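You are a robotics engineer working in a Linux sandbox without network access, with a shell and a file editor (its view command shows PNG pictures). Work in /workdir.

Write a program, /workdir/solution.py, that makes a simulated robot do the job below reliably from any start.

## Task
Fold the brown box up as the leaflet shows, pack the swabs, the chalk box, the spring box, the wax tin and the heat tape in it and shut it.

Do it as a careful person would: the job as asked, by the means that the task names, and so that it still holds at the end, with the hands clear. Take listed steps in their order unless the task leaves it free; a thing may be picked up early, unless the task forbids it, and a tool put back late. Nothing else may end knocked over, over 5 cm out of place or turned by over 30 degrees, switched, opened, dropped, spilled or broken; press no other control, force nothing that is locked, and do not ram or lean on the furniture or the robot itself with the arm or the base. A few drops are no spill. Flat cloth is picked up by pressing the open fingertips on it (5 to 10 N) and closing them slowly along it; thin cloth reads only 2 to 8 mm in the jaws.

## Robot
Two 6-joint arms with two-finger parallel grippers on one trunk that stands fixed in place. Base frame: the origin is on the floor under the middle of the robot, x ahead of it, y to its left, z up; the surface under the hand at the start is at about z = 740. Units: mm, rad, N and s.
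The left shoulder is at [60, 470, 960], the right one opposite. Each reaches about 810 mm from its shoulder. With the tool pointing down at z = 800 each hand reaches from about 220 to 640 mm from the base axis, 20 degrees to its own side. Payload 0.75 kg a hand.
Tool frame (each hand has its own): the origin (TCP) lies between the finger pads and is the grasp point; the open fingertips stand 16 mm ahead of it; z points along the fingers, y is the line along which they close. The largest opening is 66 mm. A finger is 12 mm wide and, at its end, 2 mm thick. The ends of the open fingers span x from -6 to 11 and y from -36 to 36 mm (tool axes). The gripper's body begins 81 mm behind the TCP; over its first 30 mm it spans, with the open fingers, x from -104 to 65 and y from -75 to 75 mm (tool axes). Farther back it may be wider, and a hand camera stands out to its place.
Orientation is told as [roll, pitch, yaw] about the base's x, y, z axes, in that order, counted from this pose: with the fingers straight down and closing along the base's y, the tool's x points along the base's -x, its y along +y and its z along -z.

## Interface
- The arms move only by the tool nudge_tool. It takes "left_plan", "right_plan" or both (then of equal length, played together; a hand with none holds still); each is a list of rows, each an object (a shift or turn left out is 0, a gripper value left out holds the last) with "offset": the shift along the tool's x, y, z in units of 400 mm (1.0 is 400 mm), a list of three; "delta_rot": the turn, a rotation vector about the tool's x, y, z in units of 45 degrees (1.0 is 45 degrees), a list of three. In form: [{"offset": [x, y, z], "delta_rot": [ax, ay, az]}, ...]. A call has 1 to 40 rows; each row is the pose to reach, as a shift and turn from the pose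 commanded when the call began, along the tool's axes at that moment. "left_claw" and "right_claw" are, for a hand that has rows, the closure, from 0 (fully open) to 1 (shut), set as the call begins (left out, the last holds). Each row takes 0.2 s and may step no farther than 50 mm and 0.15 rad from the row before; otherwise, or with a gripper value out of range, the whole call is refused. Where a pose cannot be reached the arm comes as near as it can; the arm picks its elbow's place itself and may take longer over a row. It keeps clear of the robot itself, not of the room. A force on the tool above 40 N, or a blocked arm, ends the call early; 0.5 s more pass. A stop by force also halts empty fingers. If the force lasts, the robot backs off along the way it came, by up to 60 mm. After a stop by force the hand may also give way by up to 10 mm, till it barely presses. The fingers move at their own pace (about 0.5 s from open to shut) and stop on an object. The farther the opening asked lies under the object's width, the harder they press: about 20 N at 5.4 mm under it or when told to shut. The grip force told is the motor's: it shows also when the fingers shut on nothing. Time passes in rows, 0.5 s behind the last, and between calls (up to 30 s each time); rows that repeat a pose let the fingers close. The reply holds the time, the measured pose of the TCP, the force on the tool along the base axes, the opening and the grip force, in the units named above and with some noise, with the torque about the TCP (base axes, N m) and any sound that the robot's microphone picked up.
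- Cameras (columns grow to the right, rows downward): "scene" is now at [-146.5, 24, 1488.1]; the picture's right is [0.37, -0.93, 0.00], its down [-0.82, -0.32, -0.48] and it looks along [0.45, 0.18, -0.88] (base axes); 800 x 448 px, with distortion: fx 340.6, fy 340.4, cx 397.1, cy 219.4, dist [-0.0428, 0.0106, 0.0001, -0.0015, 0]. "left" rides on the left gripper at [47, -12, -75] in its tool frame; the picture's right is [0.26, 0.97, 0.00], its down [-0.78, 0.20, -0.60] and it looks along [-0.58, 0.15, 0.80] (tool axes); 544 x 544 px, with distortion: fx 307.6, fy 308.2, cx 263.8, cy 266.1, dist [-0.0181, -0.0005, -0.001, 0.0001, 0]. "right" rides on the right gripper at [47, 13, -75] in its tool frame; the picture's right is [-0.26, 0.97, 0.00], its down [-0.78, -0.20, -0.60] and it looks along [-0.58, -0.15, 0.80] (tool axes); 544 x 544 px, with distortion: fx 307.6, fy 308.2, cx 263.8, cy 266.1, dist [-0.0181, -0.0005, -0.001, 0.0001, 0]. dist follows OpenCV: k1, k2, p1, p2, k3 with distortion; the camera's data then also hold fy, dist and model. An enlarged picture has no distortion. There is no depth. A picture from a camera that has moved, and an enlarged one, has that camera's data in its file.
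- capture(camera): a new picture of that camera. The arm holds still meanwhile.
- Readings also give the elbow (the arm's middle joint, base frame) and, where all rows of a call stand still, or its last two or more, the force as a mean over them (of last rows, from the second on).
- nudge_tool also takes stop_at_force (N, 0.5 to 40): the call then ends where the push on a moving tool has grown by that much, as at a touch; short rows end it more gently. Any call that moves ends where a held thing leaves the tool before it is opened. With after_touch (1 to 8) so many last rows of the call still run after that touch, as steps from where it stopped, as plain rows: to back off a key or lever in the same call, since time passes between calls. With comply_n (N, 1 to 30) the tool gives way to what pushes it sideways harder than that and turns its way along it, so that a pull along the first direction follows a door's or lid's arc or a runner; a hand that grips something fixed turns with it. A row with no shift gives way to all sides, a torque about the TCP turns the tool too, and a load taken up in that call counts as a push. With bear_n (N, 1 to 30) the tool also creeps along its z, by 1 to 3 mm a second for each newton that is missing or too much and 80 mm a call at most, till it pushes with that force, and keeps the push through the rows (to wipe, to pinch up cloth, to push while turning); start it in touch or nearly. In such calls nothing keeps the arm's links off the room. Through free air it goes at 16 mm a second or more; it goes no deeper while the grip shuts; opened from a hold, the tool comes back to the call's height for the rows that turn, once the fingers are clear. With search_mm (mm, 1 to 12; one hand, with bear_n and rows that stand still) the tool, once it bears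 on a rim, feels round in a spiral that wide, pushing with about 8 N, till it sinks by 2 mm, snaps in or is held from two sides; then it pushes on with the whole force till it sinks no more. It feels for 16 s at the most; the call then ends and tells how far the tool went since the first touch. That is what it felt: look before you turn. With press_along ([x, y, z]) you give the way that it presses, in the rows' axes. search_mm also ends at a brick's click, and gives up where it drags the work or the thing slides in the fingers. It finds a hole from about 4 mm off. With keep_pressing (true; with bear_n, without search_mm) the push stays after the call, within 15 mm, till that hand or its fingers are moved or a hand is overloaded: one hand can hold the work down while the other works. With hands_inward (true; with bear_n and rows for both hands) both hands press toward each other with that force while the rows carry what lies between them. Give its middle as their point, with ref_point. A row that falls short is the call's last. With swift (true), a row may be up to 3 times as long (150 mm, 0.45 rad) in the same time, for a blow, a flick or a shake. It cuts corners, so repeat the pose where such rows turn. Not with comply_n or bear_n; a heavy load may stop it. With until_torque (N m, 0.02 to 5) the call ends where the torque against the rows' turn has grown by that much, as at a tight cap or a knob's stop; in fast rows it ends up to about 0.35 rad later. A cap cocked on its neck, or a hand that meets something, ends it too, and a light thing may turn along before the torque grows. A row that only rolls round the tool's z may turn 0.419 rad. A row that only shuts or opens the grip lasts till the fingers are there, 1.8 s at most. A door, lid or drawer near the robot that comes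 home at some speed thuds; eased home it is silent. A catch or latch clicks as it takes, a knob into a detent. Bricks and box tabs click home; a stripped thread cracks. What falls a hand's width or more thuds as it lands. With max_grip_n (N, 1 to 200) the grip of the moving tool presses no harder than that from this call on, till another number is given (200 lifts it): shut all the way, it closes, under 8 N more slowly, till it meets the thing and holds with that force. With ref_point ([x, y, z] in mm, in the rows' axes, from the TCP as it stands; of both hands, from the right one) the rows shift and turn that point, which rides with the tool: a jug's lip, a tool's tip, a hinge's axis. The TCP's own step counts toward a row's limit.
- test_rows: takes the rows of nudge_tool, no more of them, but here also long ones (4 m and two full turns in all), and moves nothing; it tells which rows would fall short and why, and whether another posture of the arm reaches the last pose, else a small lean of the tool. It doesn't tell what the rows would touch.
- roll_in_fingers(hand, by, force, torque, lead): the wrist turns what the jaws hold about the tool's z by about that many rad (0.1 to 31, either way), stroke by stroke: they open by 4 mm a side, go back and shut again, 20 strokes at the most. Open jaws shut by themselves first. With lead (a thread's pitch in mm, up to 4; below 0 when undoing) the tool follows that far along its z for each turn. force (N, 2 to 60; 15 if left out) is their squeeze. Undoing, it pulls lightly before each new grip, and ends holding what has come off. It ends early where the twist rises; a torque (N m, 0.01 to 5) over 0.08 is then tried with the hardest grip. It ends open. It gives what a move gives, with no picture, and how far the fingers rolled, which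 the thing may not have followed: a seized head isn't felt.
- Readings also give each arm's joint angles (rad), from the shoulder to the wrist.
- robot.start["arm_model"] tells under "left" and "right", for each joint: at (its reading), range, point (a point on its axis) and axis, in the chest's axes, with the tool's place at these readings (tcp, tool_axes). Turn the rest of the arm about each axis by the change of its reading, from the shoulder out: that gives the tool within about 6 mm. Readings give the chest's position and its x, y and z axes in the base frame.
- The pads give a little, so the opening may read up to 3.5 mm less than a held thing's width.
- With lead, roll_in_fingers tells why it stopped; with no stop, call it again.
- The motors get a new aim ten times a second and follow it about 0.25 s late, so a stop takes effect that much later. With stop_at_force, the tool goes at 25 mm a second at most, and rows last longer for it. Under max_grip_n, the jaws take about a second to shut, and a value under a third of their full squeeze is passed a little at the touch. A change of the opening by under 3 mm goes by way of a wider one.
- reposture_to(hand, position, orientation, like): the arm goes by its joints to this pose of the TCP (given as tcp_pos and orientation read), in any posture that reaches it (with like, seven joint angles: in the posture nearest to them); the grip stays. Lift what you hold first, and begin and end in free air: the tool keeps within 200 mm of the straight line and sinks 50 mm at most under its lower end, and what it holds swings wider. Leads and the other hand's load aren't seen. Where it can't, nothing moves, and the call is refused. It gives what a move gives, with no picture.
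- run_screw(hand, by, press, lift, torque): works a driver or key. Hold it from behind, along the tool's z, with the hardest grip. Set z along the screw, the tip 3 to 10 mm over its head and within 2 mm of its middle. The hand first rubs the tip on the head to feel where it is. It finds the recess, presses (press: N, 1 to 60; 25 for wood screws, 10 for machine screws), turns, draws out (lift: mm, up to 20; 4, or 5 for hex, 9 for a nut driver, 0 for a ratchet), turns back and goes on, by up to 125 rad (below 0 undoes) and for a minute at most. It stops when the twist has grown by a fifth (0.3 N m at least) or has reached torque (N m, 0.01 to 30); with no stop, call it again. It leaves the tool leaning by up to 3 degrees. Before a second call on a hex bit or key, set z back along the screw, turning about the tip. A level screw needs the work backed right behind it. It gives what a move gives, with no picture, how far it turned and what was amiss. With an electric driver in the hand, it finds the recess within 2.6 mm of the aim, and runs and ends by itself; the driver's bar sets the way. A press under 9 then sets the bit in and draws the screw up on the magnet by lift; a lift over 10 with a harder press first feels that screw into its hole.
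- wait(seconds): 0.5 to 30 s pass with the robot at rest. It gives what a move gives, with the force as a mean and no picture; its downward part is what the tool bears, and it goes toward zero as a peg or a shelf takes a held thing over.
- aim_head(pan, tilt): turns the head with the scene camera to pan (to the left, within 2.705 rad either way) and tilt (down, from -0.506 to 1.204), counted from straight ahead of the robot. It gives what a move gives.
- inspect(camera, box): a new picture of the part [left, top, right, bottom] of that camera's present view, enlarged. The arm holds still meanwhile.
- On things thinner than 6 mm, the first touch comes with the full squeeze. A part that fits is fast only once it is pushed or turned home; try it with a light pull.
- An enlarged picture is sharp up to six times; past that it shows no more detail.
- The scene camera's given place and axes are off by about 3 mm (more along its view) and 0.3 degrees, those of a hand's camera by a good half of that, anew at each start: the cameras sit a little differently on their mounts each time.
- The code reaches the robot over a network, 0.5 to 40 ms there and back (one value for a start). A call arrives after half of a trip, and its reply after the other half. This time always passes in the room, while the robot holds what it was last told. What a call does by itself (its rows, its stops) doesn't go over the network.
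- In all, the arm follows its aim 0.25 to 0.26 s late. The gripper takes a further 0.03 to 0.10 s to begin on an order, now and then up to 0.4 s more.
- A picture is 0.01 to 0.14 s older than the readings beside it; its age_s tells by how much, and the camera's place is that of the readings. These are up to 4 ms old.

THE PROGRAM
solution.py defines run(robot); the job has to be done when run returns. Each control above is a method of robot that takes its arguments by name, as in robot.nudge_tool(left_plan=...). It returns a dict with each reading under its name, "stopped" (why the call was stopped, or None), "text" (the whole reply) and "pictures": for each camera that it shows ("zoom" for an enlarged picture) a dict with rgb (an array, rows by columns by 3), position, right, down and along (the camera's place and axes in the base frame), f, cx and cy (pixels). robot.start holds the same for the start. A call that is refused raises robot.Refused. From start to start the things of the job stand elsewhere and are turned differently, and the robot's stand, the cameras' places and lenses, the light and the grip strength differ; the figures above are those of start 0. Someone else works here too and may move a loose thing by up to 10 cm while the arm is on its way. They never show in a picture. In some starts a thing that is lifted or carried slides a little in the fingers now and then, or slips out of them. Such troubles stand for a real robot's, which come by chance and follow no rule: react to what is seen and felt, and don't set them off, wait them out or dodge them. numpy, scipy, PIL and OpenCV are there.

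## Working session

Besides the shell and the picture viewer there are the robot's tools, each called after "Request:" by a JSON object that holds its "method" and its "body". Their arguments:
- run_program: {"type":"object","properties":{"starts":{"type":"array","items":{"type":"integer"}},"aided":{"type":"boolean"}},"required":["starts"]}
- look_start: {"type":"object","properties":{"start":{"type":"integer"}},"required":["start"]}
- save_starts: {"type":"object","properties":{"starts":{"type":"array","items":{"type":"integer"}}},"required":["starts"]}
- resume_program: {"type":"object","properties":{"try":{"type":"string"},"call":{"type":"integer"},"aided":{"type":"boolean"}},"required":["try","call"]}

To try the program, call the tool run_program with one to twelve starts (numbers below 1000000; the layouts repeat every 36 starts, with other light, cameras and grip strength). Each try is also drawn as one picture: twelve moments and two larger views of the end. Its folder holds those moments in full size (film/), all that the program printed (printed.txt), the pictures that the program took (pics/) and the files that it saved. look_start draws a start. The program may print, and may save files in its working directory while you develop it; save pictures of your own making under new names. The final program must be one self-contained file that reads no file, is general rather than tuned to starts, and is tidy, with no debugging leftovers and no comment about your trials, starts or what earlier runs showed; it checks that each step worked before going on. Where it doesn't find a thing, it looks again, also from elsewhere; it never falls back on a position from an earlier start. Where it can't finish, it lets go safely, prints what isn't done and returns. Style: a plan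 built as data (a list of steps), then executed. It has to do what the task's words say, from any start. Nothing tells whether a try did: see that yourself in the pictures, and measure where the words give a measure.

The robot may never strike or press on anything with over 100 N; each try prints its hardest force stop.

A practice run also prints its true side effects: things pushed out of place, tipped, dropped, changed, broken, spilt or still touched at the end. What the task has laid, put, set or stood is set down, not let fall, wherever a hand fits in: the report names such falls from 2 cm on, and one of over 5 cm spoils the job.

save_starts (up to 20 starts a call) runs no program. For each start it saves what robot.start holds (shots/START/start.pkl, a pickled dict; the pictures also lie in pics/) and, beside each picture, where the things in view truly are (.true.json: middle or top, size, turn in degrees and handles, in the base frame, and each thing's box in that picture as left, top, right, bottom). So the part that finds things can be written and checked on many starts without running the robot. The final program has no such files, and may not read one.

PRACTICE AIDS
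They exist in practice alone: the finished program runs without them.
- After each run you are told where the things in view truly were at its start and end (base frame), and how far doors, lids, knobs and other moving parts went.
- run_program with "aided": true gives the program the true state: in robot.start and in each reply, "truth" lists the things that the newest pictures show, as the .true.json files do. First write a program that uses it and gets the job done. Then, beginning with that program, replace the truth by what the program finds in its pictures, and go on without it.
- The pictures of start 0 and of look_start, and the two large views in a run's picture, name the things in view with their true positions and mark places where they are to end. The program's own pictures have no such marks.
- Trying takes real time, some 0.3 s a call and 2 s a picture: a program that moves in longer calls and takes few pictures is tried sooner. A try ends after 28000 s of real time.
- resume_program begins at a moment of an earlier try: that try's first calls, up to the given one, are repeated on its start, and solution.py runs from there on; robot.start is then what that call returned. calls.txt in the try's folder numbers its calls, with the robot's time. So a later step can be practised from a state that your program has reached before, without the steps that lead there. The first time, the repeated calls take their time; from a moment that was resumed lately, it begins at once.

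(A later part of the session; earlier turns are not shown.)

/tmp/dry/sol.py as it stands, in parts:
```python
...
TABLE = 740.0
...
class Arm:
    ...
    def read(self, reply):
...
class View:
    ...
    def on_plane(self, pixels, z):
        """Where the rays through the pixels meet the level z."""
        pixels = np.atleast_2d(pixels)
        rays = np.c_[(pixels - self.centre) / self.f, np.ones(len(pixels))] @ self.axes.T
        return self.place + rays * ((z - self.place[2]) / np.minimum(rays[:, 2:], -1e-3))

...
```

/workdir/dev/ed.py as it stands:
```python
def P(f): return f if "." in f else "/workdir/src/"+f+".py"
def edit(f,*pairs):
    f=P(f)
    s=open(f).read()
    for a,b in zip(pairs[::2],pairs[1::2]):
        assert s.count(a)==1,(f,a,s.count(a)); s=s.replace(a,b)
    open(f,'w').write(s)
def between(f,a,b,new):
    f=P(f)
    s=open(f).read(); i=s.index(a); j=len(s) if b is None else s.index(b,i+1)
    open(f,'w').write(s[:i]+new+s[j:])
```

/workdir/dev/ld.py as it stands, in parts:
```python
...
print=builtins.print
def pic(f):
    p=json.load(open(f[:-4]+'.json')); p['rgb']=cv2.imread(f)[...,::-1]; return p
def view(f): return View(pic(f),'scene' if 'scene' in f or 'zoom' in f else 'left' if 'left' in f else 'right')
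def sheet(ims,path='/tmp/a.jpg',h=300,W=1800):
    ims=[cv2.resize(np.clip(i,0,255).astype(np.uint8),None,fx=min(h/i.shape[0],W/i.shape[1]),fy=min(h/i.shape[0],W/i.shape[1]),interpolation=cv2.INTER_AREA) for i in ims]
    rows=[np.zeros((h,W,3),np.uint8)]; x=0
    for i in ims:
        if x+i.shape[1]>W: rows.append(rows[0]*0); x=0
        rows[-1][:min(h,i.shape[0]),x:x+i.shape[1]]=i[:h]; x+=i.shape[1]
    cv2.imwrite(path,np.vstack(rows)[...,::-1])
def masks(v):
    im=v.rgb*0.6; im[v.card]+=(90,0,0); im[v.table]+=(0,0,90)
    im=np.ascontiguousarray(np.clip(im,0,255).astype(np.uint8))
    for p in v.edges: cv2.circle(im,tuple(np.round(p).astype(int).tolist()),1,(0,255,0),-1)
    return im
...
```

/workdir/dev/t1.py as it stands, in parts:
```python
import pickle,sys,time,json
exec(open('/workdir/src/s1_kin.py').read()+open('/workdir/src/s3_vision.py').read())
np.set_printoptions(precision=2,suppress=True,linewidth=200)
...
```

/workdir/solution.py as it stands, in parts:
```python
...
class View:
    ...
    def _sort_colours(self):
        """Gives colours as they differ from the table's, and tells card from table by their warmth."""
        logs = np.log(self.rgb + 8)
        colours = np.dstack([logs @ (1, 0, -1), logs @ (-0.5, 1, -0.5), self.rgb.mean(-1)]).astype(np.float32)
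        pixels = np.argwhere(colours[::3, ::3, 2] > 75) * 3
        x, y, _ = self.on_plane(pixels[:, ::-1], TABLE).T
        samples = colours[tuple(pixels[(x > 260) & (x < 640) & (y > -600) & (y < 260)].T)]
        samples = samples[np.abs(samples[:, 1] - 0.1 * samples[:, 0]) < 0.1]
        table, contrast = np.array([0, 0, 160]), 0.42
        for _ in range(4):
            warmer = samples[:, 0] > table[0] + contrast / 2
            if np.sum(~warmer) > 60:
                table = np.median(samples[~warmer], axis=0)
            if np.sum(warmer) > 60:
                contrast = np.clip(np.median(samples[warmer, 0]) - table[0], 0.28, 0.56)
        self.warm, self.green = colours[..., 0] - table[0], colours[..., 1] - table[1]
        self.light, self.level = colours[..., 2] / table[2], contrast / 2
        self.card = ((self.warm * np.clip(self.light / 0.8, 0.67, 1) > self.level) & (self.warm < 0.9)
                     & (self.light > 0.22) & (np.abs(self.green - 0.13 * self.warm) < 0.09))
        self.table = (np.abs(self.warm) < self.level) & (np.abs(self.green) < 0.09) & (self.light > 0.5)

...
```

View /tmp/a.jpg

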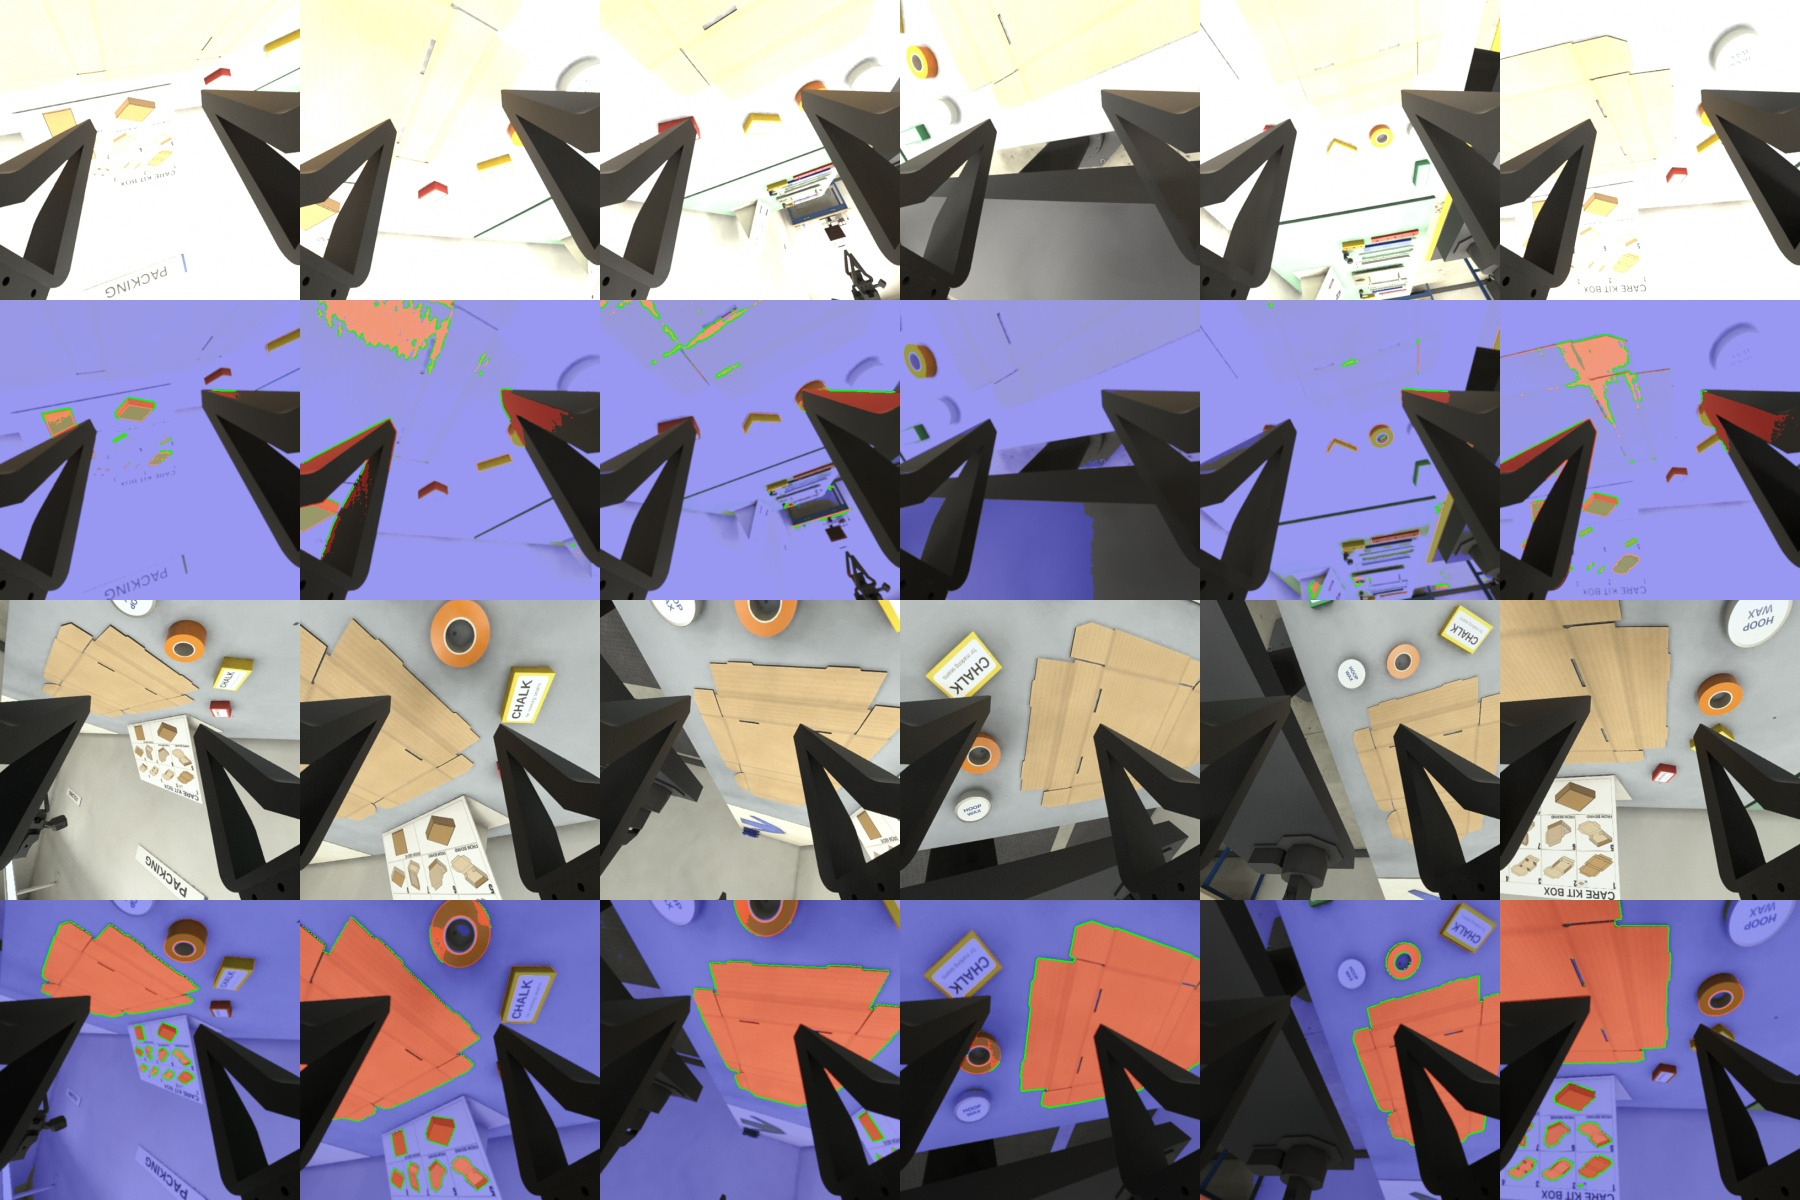

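```bash
cd /workdir/dev && cat > t21.py <<'E'
from ld import *
fs=sorted(glob.glob('/workdir/runs/091_start110/pics/*_right.png'))
ims=[pic(f)['rgb'] for f in fs[:1]+fs[1::6]+fs[-1:]]
for s in (108,109,111,112,113,114,115,116,117,118,119,110):
    for c in ('right','left'):
        g=sorted(glob.glob(f'/workdir/runs/091_start{s}/pics/*_{c}.png'))
        print(s,c,[ (int(pic(f)['rgb'].mean()), round(float((pic(f)['rgb'].max(-1)>=254).mean()),2)) for f in g[:7]])
    ims.append(pic(f'/workdir/runs/091_start{s}/pics/000_right.png')['rgb'])
print(open('/workdir/runs/091_start110/pics/036_right.json').read())
sheet(ims)
E
python t21.py; ls ../shots | wc -l; ls ../shots
```

```text
108 right [(145, 0.03), (152, 0.0), (130, 0.0), (147, 0.05), (135, 0.01), (135, 0.01), (159, 0.01)]
108 left [(147, 0.0), (138, 0.0), (135, 0.0), (123, 0.0), (140, 0.01), (129, 0.01), (138, 0.0)]
109 right [(145, 0.09), (167, 0.15), (150, 0.04), (134, 0.02), (101, 0.0), (124, 0.01), (142, 0.05)]
109 left [(141, 0.04), (146, 0.01), (136, 0.01), (117, 0.0), (123, 0.02), (107, 0.0), (134, 0.0)]
111 right [(129, 0.0), (139, 0.0), (115, 0.0), (114, 0.0), (101, 0.0), (125, 0.0), (134, 0.0)]
111 left [(123, 0.0), (141, 0.0), (133, 0.0), (105, 0.0), (103, 0.0), (96, 0.0), (124, 0.0)]
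112 right [(134, 0.0), (141, 0.0), (107, 0.0), (120, 0.0), (97, 0.0), (108, 0.0), (139, 0.03)]
112 left [(130, 0.0), (135, 0.02), (130, 0.02), (105, 0.0), (122, 0.03), (99, 0.0), (128, 0.02)]
113 right [(121, 0.0), (137, 0.0), (111, 0.0), (96, 0.0), (88, 0.0), (105, 0.0), (120, 0.0)]
113 left [(131, 0.03), (125, 0.0), (121, 0.0), (101, 0.0), (107, 0.0), (96, 0.0), (117, 0.0)]
114 right [(148, 0.0), (140, 0.0), (143, 0.0), (149, 0.03), (124, 0.01), (134, 0.0), (149, 0.01)]
114 left [(149, 0.03), (149, 0.0), (134, 0.0), (126, 0.0), (113, 0.0), (124, 0.01), (147, 0.06)]
115 right [(128, 0.0), (148, 0.03), (120, 0.0), (124, 0.0), (98, 0.0), (133, 0.0), (127, 0.0)]
115 left [(128, 0.01), (136, 0.01), (133, 0.0), (123, 0.0), (101, 0.02), (124, 0.0), (137, 0.01)]
116 right [(141, 0.02), (143, 0.0), (119, 0.0), (113, 0.0), (106, 0.0), (111, 0.0), (135, 0.01)]
116 left [(136, 0.02), (134, 0.01), (125, 0.0), (124, 0.01), (122, 0.02), (110, 0.01), (133, 0.01)]
117 right [(143, 0.0), (164, 0.06), (142, 0.01), (145, 0.02), (131, 0.01), (127, 0.01), (154, 0.07)]
117 left [(131, 0.0), (138, 0.01), (125, 0.0), (117, 0.01), (123, 0.0), (104, 0.01), (126, 0.01)]
118 right [(126, 0.0), (145, 0.0), (126, 0.0), (123, 0.0), (99, 0.0), (95, 0.0), (118, 0.0)]
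118 left [(129, 0.0), (128, 0.0), (128, 0.0), (92, 0.0), (106, 0.0), (96, 0.0), (143, 0.06)]
119 right [(122, 0.0), (121, 0.0), (111, 0.0), (123, 0.0), (95, 0.0), (124, 0.0), (116, 0.0)]
119 left [(112, 0.0), (119, 0.0), (116, 0.0), (92, 0.0), (96, 0.0), (97, 0.0), (116, 0.0)]
110 right [(206, 0.73), (208, 0.74), (207, 0.72), (200, 0.67), (158, 0.39), (196, 0.64), (206, 0.73)]
110 left [(134, 0.0), (152, 0.02), (148, 0.01), (142, 0.03), (124, 0.0), (109, 0.0), (148, 0.0)]
{"position": [239.1, -372.3, 915.7], "right": [-0.2609, 0.9461, 0.1917], "down": [0.117, -0.1661, 0.9792], "along": [0.9582, 0.2779, -0.0673], "f": 307.6, "cx": 263.8, "cy": 266.1, "fy": 308.2, "dist": [-0.0181, -0.0005, -0.001, 0.0001, 0], "model": "radial", "age_s": 0.055}
36
0
1
10
11
12
13
14
15
16
17
18
19
2
20
21
22
23
24
25
26
27
28
29
3
30
31
32
33
34
35
4
5
6
7
8
9
```

View /tmp/a.jpg

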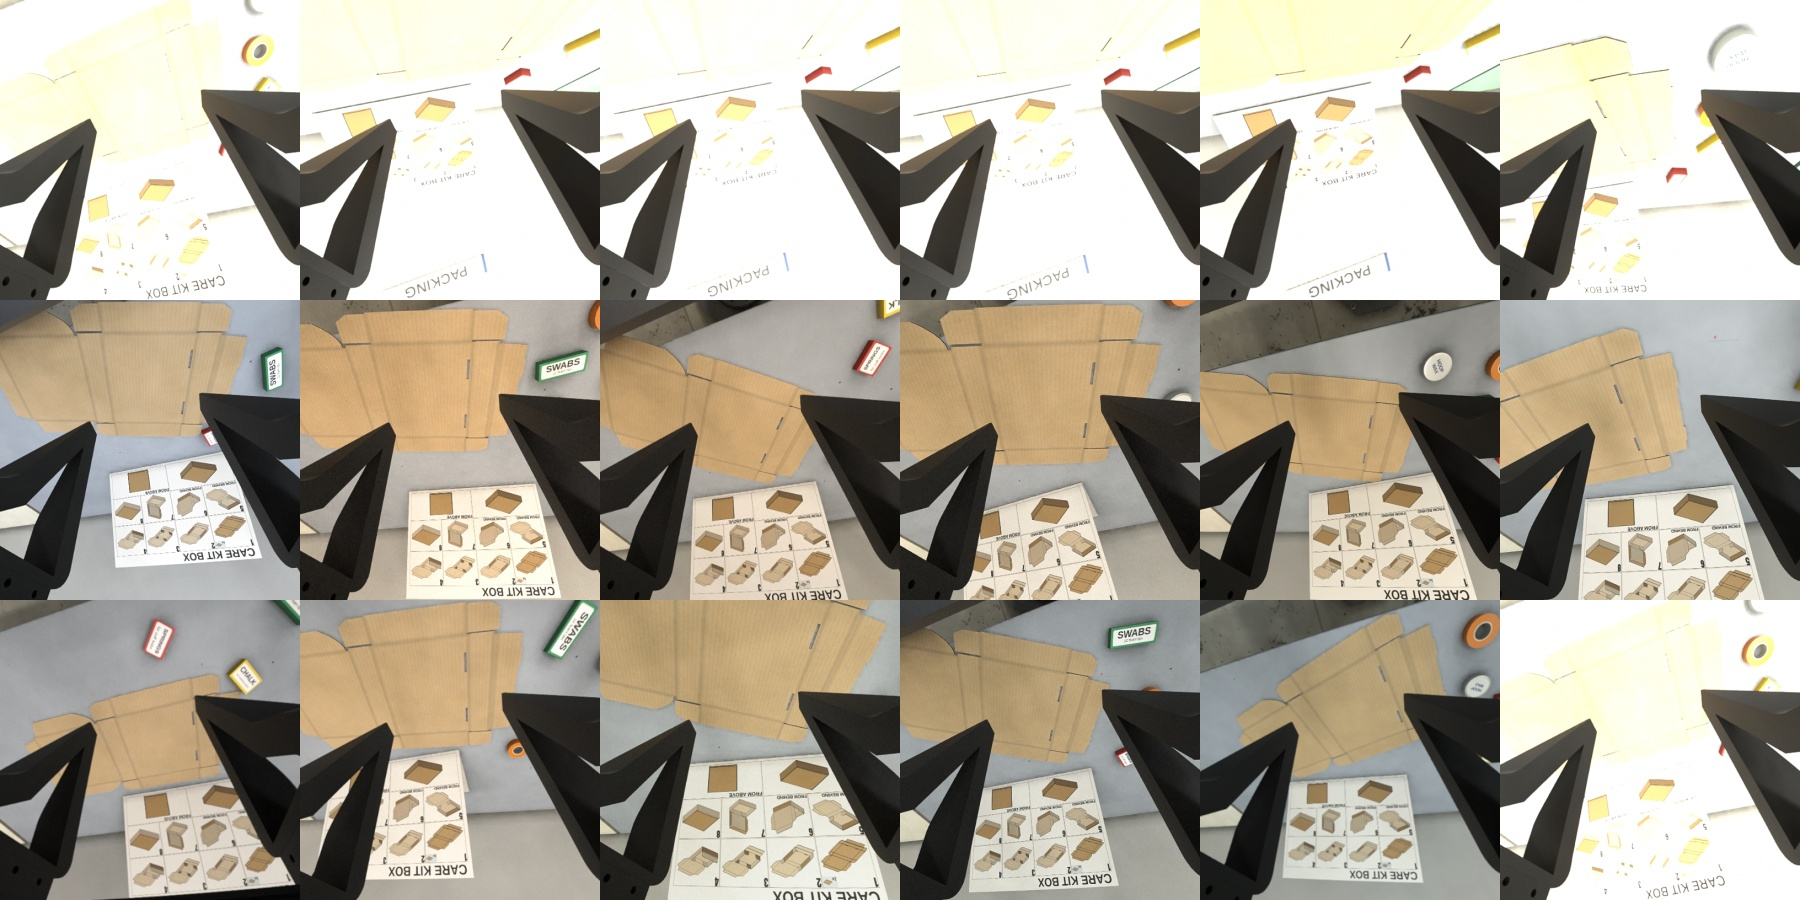

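Request:
{"method": "save_starts", "body": {"starts": [1000,1001,1002,1003,1004,1005,1006,1007,1008,1009,1010,1011,1012,1013,1014,1015,1016,1017,1018,1019]}}

```text
shots/1000: start.pkl, pics/000_scene.true.json, pics/000_right.true.json, pics/000_left.true.json
shots/1001: start.pkl, pics/000_scene.true.json, pics/000_right.true.json, pics/000_left.true.json
shots/1002: start.pkl, pics/000_scene.true.json, pics/000_right.true.json, pics/000_left.true.json
shots/1003: start.pkl, pics/000_scene.true.json, pics/000_right.true.json, pics/000_left.true.json
shots/1004: start.pkl, pics/000_scene.true.json, pics/000_right.true.json, pics/000_left.true.json
shots/1005: start.pkl, pics/000_scene.true.json, pics/000_right.true.json, pics/000_left.true.json
shots/1006: start.pkl, pics/000_scene.true.json, pics/000_right.true.json, pics/000_left.true.json
shots/1007: start.pkl, pics/000_scene.true.json, pics/000_right.true.json, pics/000_left.true.json
shots/1008: start.pkl, pics/000_scene.true.json, pics/000_right.true.json, pics/000_left.true.json
shots/1009: start.pkl, pics/000_scene.true.json, pics/000_right.true.json, pics/000_left.true.json
shots/1010: start.pkl, pics/000_scene.true.json, pics/000_right.true.json, pics/000_left.true.json
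shots/1011: start.pkl, pics/000_scene.true.json, pics/000_right.true.json, pics/000_left.true.json
shots/1012: start.pkl, pics/000_scene.true.json, pics/000_right.true.json, pics/000_left.true.json
shots/1013: start.pkl, pics/000_scene.true.json, pics/000_right.true.json, pics/000_left.true.json
shots/1014: start.pkl, pics/000_scene.true.json, pics/000_right.true.json, pics/000_left.true.json
shots/1015: start.pkl, pics/000_scene.true.json, pics/000_right.true.json, pics/000_left.true.json
shots/1016: start.pkl, pics/000_scene.true.json, pics/000_right.true.json, pics/000_left.true.json
shots/1017: start.pkl, pics/000_scene.true.json, pics/000_right.true.json, pics/000_left.true.json
shots/1018: start.pkl, pics/000_scene.true.json, pics/000_right.true.json, pics/000_left.true.json
shots/1019: start.pkl, pics/000_scene.true.json, pics/000_right.true.json, pics/000_left.true.json
```

```bash
cd /workdir; ls shots/1000 shots/1000/pics; df -h /workdir | tail -1; du -sh runs shots
```

```text
shots/1000:
pics
start.pkl

shots/1000/pics:
000_left.json
000_left.png
000_left.true.json
000_right.json
000_right.png
000_right.true.json
000_scene.json
000_scene.png
000_scene.true.json
/dev/vda        252G   21G   61G  26% /
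19G	runs
224M	shots
```

Request:
{"method": "save_starts", "body": {"starts": [1020,1021,1022,1023,1024,1025,1026,1027,1028,1029,1030,1031,1032,1033,1034,1035,1036,1037,1038,1039]}}

```text
shots/1020: start.pkl, pics/000_scene.true.json, pics/000_right.true.json, pics/000_left.true.json
shots/1021: start.pkl, pics/000_scene.true.json, pics/000_right.true.json, pics/000_left.true.json
shots/1022: start.pkl, pics/000_scene.true.json, pics/000_right.true.json, pics/000_left.true.json
shots/1023: start.pkl, pics/000_scene.true.json, pics/000_right.true.json, pics/000_left.true.json
shots/1024: start.pkl, pics/000_scene.true.json, pics/000_right.true.json, pics/000_left.true.json
shots/1025: start.pkl, pics/000_scene.true.json, pics/000_right.true.json, pics/000_left.true.json
shots/1026: start.pkl, pics/000_scene.true.json, pics/000_right.true.json, pics/000_left.true.json
shots/1027: start.pkl, pics/000_scene.true.json, pics/000_right.true.json, pics/000_left.true.json
shots/1028: start.pkl, pics/000_scene.true.json, pics/000_right.true.json, pics/000_left.true.json
shots/1029: start.pkl, pics/000_scene.true.json, pics/000_right.true.json, pics/000_left.true.json
shots/1030: start.pkl, pics/000_scene.true.json, pics/000_right.true.json, pics/000_left.true.json
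shots/1031: start.pkl, pics/000_scene.true.json, pics/000_right.true.json, pics/000_left.true.json
shots/1032: start.pkl, pics/000_scene.true.json, pics/000_right.true.json, pics/000_left.true.json
shots/1033: start.pkl, pics/000_scene.true.json, pics/000_right.true.json, pics/000_left.true.json
shots/1034: start.pkl, pics/000_scene.true.json, pics/000_right.true.json, pics/000_left.true.json
shots/1035: start.pkl, pics/000_scene.true.json, pics/000_right.true.json, pics/000_left.true.json
shots/1036: start.pkl, pics/000_scene.true.json, pics/000_right.true.json, pics/000_left.true.json
shots/1037: start.pkl, pics/000_scene.true.json, pics/000_right.true.json, pics/000_left.true.json
shots/1038: start.pkl, pics/000_scene.true.json, pics/000_right.true.json, pics/000_left.true.json
shots/1039: start.pkl, pics/000_scene.true.json, pics/000_right.true.json, pics/000_left.true.json
```

Request:
{"method": "save_starts", "body": {"starts": [1040,1041,1042,1043,1044,1045,1046,1047,1048,1049,1050,1051,1052,1053,1054,1055,1056,1057,1058,110]}}

```text
shots/1040: start.pkl, pics/000_scene.true.json, pics/000_right.true.json, pics/000_left.true.json
shots/1041: start.pkl, pics/000_scene.true.json, pics/000_right.true.json, pics/000_left.true.json
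shots/1042: start.pkl, pics/000_scene.true.json, pics/000_right.true.json, pics/000_left.true.json
shots/1043: start.pkl, pics/000_scene.true.json, pics/000_right.true.json, pics/000_left.true.json
shots/1044: start.pkl, pics/000_scene.true.json, pics/000_right.true.json, pics/000_left.true.json
shots/1045: start.pkl, pics/000_scene.true.json, pics/000_right.true.json, pics/000_left.true.json
shots/1046: start.pkl, pics/000_scene.true.json, pics/000_right.true.json, pics/000_left.true.json
shots/1047: start.pkl, pics/000_scene.true.json, pics/000_right.true.json, pics/000_left.true.json
shots/1048: start.pkl, pics/000_scene.true.json, pics/000_right.true.json, pics/000_left.true.json
shots/1049: start.pkl, pics/000_scene.true.json, pics/000_right.true.json, pics/000_left.true.json
shots/1050: start.pkl, pics/000_scene.true.json, pics/000_right.true.json, pics/000_left.true.json
shots/1051: start.pkl, pics/000_scene.true.json, pics/000_right.true.json, pics/000_left.true.json
shots/1052: start.pkl, pics/000_scene.true.json, pics/000_right.true.json, pics/000_left.true.json
shots/1053: start.pkl, pics/000_scene.true.json, pics/000_right.true.json, pics/000_left.true.json
shots/1054: start.pkl, pics/000_scene.true.json, pics/000_right.true.json, pics/000_left.true.json
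shots/1055: start.pkl, pics/000_scene.true.json, pics/000_right.true.json, pics/000_left.true.json
shots/1056: start.pkl, pics/000_scene.true.json, pics/000_right.true.json, pics/000_left.true.json
shots/1057: start.pkl, pics/000_scene.true.json, pics/000_right.true.json, pics/000_left.true.json
shots/1058: start.pkl, pics/000_scene.true.json, pics/000_right.true.json, pics/000_left.true.json
shots/110: start.pkl, pics/000_scene.true.json, pics/000_right.true.json, pics/000_left.true.json
```

```bash
cd /workdir/dev && cat > t22.py <<'E'
import glob,cv2,numpy as np
R=[]
for d in sorted(glob.glob('/workdir/shots/*'))+sorted(glob.glob('/workdir/runs/09*')):
    for c in ('scene','left','right'):
        im=cv2.imread(f'{d}/pics/000_{c}.png')
        if im is None: continue
        R.append((c,d.split('/')[-1],np.percentile(im.mean(-1),60),(im.max(-1)>=254).mean()))
for c in ('scene','left','right'):
    r=sorted([x for x in R if x[0]==c],key=lambda x:x[2])
    print(c,len(r),[(x[1],int(x[2]),round(float(x[3]),2)) for x in r[:4]+r[-7:]])
E
python t22.py
```

```text
scene 114 [('1', 99, 0.0), ('1002', 108, 0.03), ('1024', 117, 0.0), ('091_start118', 117, 0.0), ('12', 181, 0.08), ('1028', 181, 0.0), ('10', 181, 0.01), ('20', 182, 0.01), ('090_start38', 187, 0.07), ('091_start114', 191, 0.03), ('1040', 194, 0.06)]
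left 114 [('29', 121, 0.0), ('1025', 133, 0.0), ('090_start39', 134, 0.0), ('1024', 134, 0.0), ('1036', 200, 0.02), ('18', 200, 0.05), ('1022', 203, 0.04), ('090_start38', 204, 0.05), ('19', 227, 0.13), ('1033', 232, 0.1), ('27', 249, 0.47)]
right 114 [('1038', 126, 0.0), ('3', 131, 0.0), ('1034', 133, 0.0), ('1006', 135, 0.0), ('1022', 193, 0.08), ('10', 194, 0.12), ('1052', 200, 0.18), ('1011', 209, 0.13), ('1005', 212, 0.41), ('110', 254, 0.73), ('091_start110', 254, 0.73)]
```

```bash
cd /workdir/dev && cat > t23.py <<'E'
from ld import *
fs=sorted(glob.glob('/workdir/runs/091_start110/pics/*_right.png'))[1:13]
ims=[]
for f in fs:
    im=pic(f)['rgb'].astype(float); ims.append((im-215)*255/40)
for s,c in ((27,'left'),(1033,'left'),(19,'left'),(1005,'right'),(1052,'right'),(110,'right')):
    ims.append(pic(f'/workdir/shots/{s}/pics/000_{c}.png')['rgb'])
for s,c in ((27,'left'),(1033,'left'),(19,'left'),(1005,'right'),(1052,'right'),(110,'right')):
    v=view(f'/workdir/shots/{s}/pics/000_{c}.png'); ims.append(masks(v)); print(s,v.level)
im=pic(fs[1])['rgb']; print(im[250,200:400:10].tolist()); print(im[100,100:500:20].tolist())
sheet(ims)
E
python t23.py
```

```text
27 0.14
1033 0.16465127
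19 0.15360868
1005 0.20582104
1052 0.22109056
110 0.14
[[254, 254, 252], [255, 255, 255], [255, 255, 254], [255, 254, 253], [255, 255, 255], [255, 255, 235], [255, 255, 236], [255, 255, 252], [255, 255, 250], [255, 255, 254], [255, 255, 254], [254, 254, 253], [255, 255, 255], [255, 255, 255], [255, 254, 254], [255, 255, 255], [255, 255, 255], [254, 255, 255], [255, 255, 245], [254, 253, 106]]
[[255, 255, 232], [254, 255, 224], [255, 255, 226], [253, 254, 221], [255, 255, 210], [255, 254, 214], [255, 255, 222], [255, 255, 210], [255, 255, 227], [255, 255, 233], [255, 255, 226], [255, 254, 234], [255, 255, 218], [255, 255, 236], [255, 255, 239], [255, 255, 250], [255, 255, 255], [255, 255, 255], [254, 254, 254], [255, 255, 255]]
```

View /tmp/a.jpg

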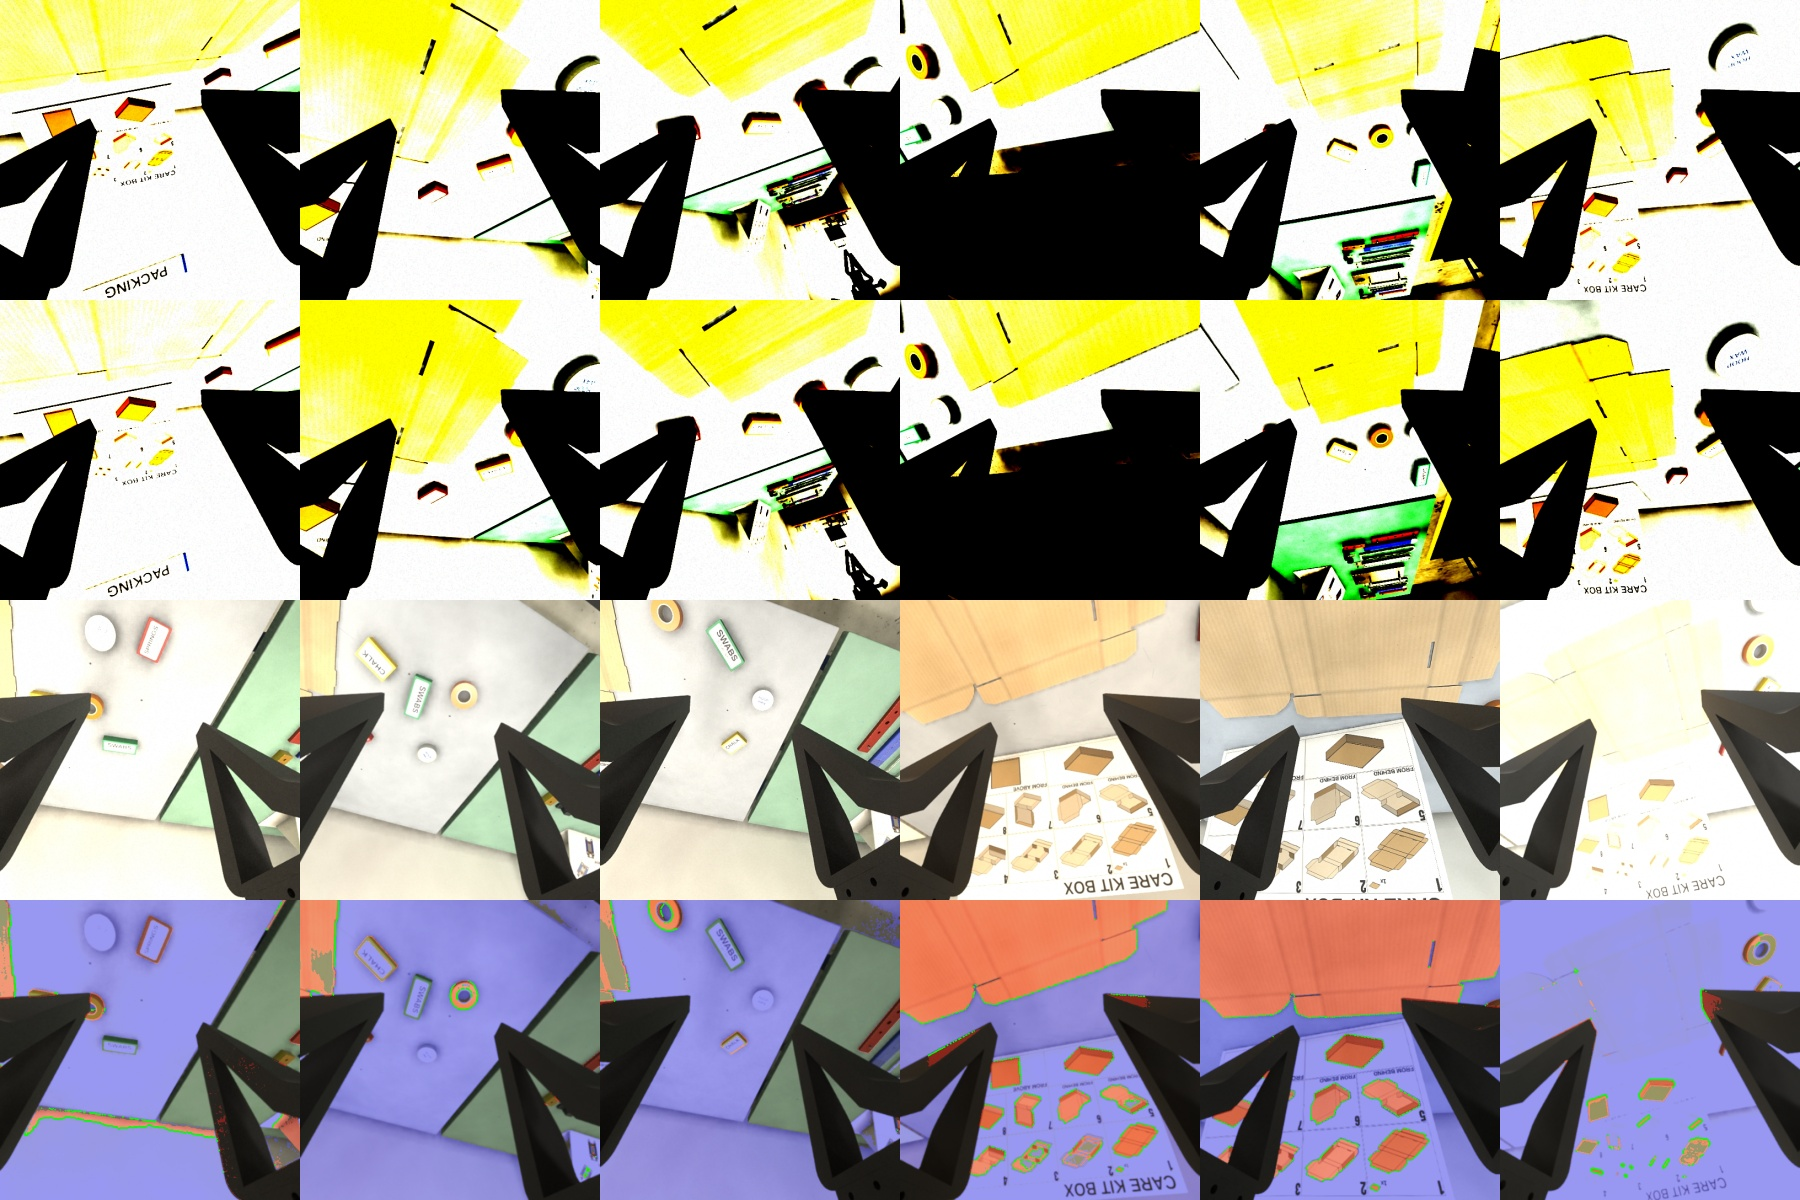

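```bash
cd /workdir/dev && cp ../solution.py ../dev/final_v1.py && cat > e20.py <<'E'
from ed import *
edit('s3_vision',"""        logs = np.log(self.rgb + 8)
        colours = np.dstack([logs @ (1, 0, -1), logs @ (-0.5, 1, -0.5), self.rgb.mean(-1)]).astype(np.float32)
""","""        logs, full = np.log(self.rgb + 8), np.clip((self.rgb - 240) / 12, 0, 1)
        warm = logs @ (1, 0, -1)
        pale = np.clip(warm, 0, 0.42)      # overexposure fills red, then green: brown turns yellow, then pale
        warm += full[..., 1] * (np.sqrt(0.42 * pale) - pale)
        colours = np.dstack([warm, logs @ (-0.5, 1, -0.5), self.rgb.mean(-1)]).astype(np.float32)
""","""        self.card = ((self.warm * np.clip(self.light / 0.8, 0.67, 1) > self.level) & (self.warm < 0.9)
                     & (self.light > 0.22) & (np.abs(self.green - 0.13 * self.warm) < 0.09))
""","""        self.dazzled, yellow = table[2] > 235, self.green - 0.13 * self.warm
        self.card = ((self.warm * np.clip(self.light / 0.8, 0.67, 1) > self.level) & (self.warm < 0.9)
                     & (self.light > (0.42 if self.dazzled else 0.22))
                     & (yellow > -0.09) & (yellow < 0.09 + 0.1 * full[..., 0]))
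""","""        table, contrast = np.array([0, 0, 160]), 0.42
""","""        self.dazzled = np.sum(samples[:, 2] > 235) > 0.4 * len(samples)
        table, (least, contrast) = np.array([0, 0, 160]), (0.16, 0.22) if self.dazzled else (0.28, 0.42)
""","- table[0], 0.28, 0.56)","- table[0], least, 0.56)","self.dazzled, yellow = table[2] > 235, self.green","yellow = self.green")
E
python e20.py && cat > t23.py <<'E'
from ld import *
fs=sorted(glob.glob('/workdir/runs/091_start110/pics/*_right.png'))[1:19]
ims=[]
for f in fs:
    v=view(f); ims.append(masks(v)); print(round(float(v.level),3),v.dazzled,end='; ')
for s,c in ((27,'left'),(1033,'left'),(19,'left'),(1005,'right'),(1052,'right'),(110,'right')):
    v=view(f'/workdir/shots/{s}/pics/000_{c}.png'); ims.append(masks(v)); print(s,v.level,v.dazzled)
sheet(ims)
E
python t23.py; cd ..; head -c 600 runs/091_start112/calls.txt; grep -n -i "stop" runs/091_start112/calls.txt runs/091_start109/calls.txt | cut -c1-250
```

```text
0.084 True; 0.097 True; 0.114 True; 0.116 True; 0.085 True; 0.091 True; 0.08 True; 0.118 True; 0.111 True; 0.112 True; 0.132 True; 0.122 True; 0.08 True; 0.151 True; 0.124 True; 0.111 True; 0.125 True; 0.089 True; 27 0.08 True
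1033 0.15329531 True
19 0.14730573 True
1005 0.2057743 False
1052 0.22109056 False
110 0.09149183 True
1 0.8 s reposture_to
2 3.1 s nudge_tool
3 3.9 s reposture_to
4 7.0 s nudge_tool
5 8.3 s aim_head
6 8.3 s capture
7 9.2 s inspect
8 9.3 s inspect
9 12.8 s nudge_tool
10 13.7 s nudge_tool
11 13.8 s capture
12 16.4 s nudge_tool
13 17.4 s nudge_tool
14 17.4 s capture
15 20.3 s nudge_tool
16 21.2 s nudge_tool
17 21.2 s capture
18 24.5 s nudge_tool
19 25.4 s nudge_tool
20 25.5 s capture
21 28.4 s nudge_tool
22 29.3 s nudge_tool
23 29.3 s capture
24 33.4 s nudge_tool
25 34.3 s nudge_tool
26 34.3 s capture
27 38.0 s nudge_tool
28 41.4 s nudge_tool
29 42.3 s nudge_tool
30 42.4 s capture
31 44.9 s nudge
```

View /tmp/a.jpg

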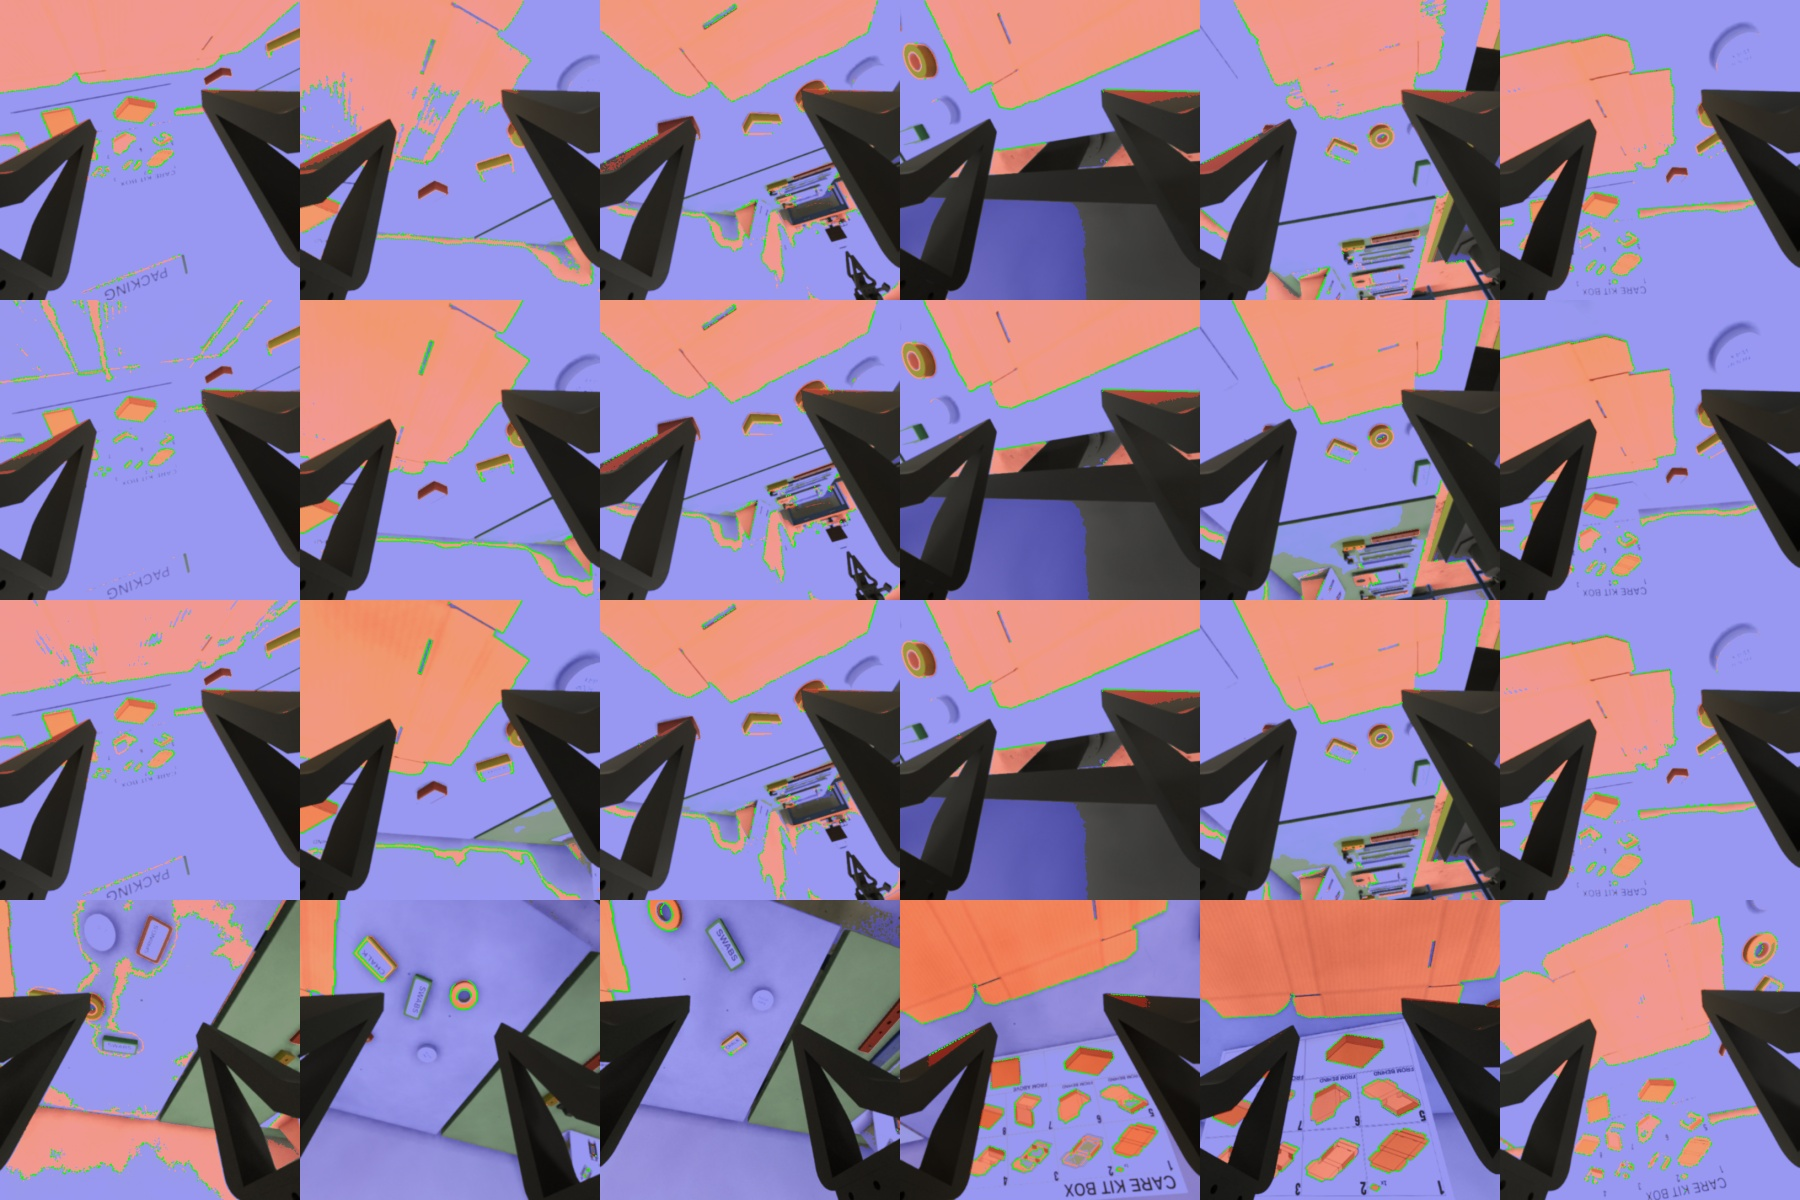

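```bash
cd /workdir/dev && cat > t24.py <<'E'
from ld import *
import itertools
def sort(rgb,inside,variant):
    logs,full=np.log(rgb+8),np.clip((rgb-240)/12,0,1)
    warm=logs@(1,0,-1); green=logs@(-.5,1,-.5); mean=rgb.mean(-1)
    sel=inside&(mean>75)
    share,least,init,yl,pw=variant
    dz=full[sel][:,1].mean()>share
    if dz:
        pale=np.clip(warm,0,.42); warm=warm+full[...,1]*(.42*(pale/.42)**pw-pale)
    s=np.c_[warm[sel],green[sel],mean[sel]]; y=s[:,1]-.1*s[:,0]; s=s[(y>-.1)&(y<.1+yl*full[sel][:,0])]
    table,contrast=np.array([0,0,160]),(init if dz else .42)
    for _ in range(4):
        w=s[:,0]>table[0]+contrast/2
        if (~w).sum()>60: table=np.median(s[~w],axis=0)
        if w.sum()>60: contrast=np.clip(np.median(s[w,0])-table[0],least if dz else .28,.56)
    W,G,L,lev=warm-table[0],green-table[1],mean/table[2],contrast/2
    y=G-.13*W
    card=(W*np.clip(L/.8,.67,1)>lev)&(W<.9)&(L>(.42 if dz else .22))&(y>-.09)&(y<.09+yl*full[...,0])
    tab=(np.abs(W)<lev)&(np.abs(G)<.09)&(L>.5)
    return card,tab,dz,table[2]
V={'old':(2,.28,.42,0,1),'yl':(2,.28,.42,.1,1),'a':(.4,.16,.22,.1,.5),'b':(.8,.16,.22,.1,.5),'c':(.9,.16,.22,.1,.5),'d':(.8,.12,.2,.1,.5),'e':(.8,.16,.3,.1,.5),'f':(.7,.1,.2,.1,.7),'g':(.7,.04,.12,.1,1)}
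rng=np.random.default_rng(0); res={}
T=(220,240,255,270,290,310,330,350)
for s in (108,109,111,112,113,114,115,116,117,118,119):
  for c in ('left','right'):
    fs=sorted(glob.glob(f'/workdir/runs/091_start{s}/pics/*_{c}.png'))
    for f in fs[1:7:2]+fs[9::9]:
        v=view(f); rgb=v.rgb[::3,::3]
        px=np.stack(np.meshgrid(np.arange(rgb.shape[1]),np.arange(rgb.shape[0])),-1).reshape(-1,2)*3
        x,y,_=v.on_plane(px,TABLE).T; inside=((x>260)&(x<640)&(y>-600)&(y<260)).reshape(rgb.shape[:2])
        c0,t0,_,l=sort(rgb,inside,V['old'])
        if (c0&inside).sum()<500 or (t0&inside).sum()<500: continue
        for t in T:
            im=np.clip(np.clip(rgb*t/l,0,255)+rng.normal(0,.4,rgb.shape),0,255)
            for k,var in V.items():
                c1,t1,dz,_=sort(im,inside,var)
                res.setdefault((k,t),[]).append(((~c1)[c0&inside].mean()+(~t1)[t0&inside].mean()))
print('     ',T)
for k in V: print(k.ljust(4),' '.join('%.3f/%.2f'%(np.mean(res[k,t]),np.mean(np.array(res[k,t])>.2)) for t in T))
E
time python t24.py
```

```text
      (220, 240, 255, 270, 290, 310, 330, 350)
old  0.078/0.10 0.173/0.29 0.357/0.56 0.571/0.78 0.727/0.89 0.756/0.94 0.784/0.96 0.810/0.97
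yl   0.030/0.02 0.066/0.09 0.126/0.15 0.306/0.29 0.688/0.70 0.721/0.88 0.749/0.92 0.776/0.94
a    0.009/0.01 0.025/0.02 0.045/0.04 0.080/0.11 0.141/0.17 0.199/0.34 0.387/0.62 0.577/0.88
b    0.030/0.02 0.066/0.09 0.115/0.14 0.163/0.19 0.260/0.30 0.264/0.42 0.406/0.66 0.584/0.89
c    0.030/0.02 0.066/0.09 0.126/0.15 0.246/0.26 0.350/0.44 0.358/0.51 0.455/0.69 0.630/0.89
d    0.030/0.02 0.066/0.09 0.115/0.14 0.163/0.19 0.260/0.30 0.260/0.41 0.394/0.66 0.576/0.89
e    0.030/0.02 0.066/0.09 0.115/0.14 0.163/0.19 0.260/0.30 0.301/0.43 0.457/0.69 0.586/0.90
f    0.030/0.02 0.066/0.09 0.110/0.13 0.149/0.16 0.219/0.30 0.294/0.43 0.441/0.70 0.623/0.93
g    0.030/0.02 0.066/0.09 0.113/0.14 0.159/0.20 0.250/0.32 0.372/0.58 0.506/0.83 0.673/0.94
real	1m2.820s
user	1m2.935s
sys	0m0.520s
```

```bash
cd /workdir/dev && python - <<'E'
s=open('t24.py').read()
s=s.replace("share,least,init,yl,pw=variant","share,least,init,yl,pw,sh2,l2,i2=variant").replace("    if dz:\n","    if full[sel][:,1].mean()>sh2:\n").replace("init if dz else .42","init if dz else i2").replace("least if dz else .28","least if dz else l2")
import re
s=re.sub(r"V=\{.*\n","V={'old':(2,.28,.42,0,1,2,.28,.42),'a':(.4,.16,.22,.1,.5,.4,.28,.42),'h':(.85,.16,.22,.1,.5,-1,.28,.42),'i':(.7,.16,.22,.1,.5,-1,.28,.42),'j':(.85,.14,.18,.1,.5,-1,.28,.32),'k':(2,.16,.22,.1,.4,-1,.28,.32),'l':(2,.16,.22,.1,.33,-1,.28,.36),'m':(2,.16,.22,.1,.33,-1,.28,.42),'n':(.85,.2,.26,.1,.4,-1,.28,.42)}\n",s)
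s=s.replace("(c0&inside).sum()<500","(c0&inside).sum()<100")
open('t24.py','w').write(s)
E
time python t24.py
```

```text
      (220, 240, 255, 270, 290, 310, 330, 350)
old  0.077/0.10 0.172/0.29 0.355/0.55 0.568/0.77 0.723/0.89 0.752/0.94 0.781/0.96 0.808/0.97
a    0.009/0.01 0.025/0.02 0.045/0.04 0.080/0.11 0.140/0.17 0.197/0.33 0.385/0.62 0.574/0.87
h    0.004/0.00 0.019/0.02 0.045/0.04 0.075/0.10 0.133/0.17 0.202/0.32 0.409/0.62 0.569/0.82
i    0.004/0.00 0.019/0.02 0.048/0.04 0.075/0.10 0.124/0.17 0.201/0.32 0.392/0.60 0.564/0.82
j    0.004/0.00 0.017/0.02 0.043/0.04 0.075/0.10 0.116/0.17 0.197/0.31 0.374/0.59 0.560/0.82
k    0.004/0.00 0.011/0.01 0.036/0.04 0.062/0.09 0.100/0.14 0.228/0.33 0.469/0.61 0.633/0.85
l    0.004/0.00 0.010/0.01 0.029/0.02 0.057/0.04 0.091/0.12 0.197/0.26 0.410/0.58 0.580/0.83
m    0.004/0.00 0.010/0.01 0.030/0.02 0.058/0.05 0.094/0.12 0.212/0.27 0.439/0.58 0.613/0.83
n    0.004/0.00 0.011/0.01 0.038/0.04 0.065/0.09 0.115/0.16 0.176/0.25 0.360/0.56 0.541/0.81
real	1m5.516s
user	1m5.792s
sys	0m0.482s
```

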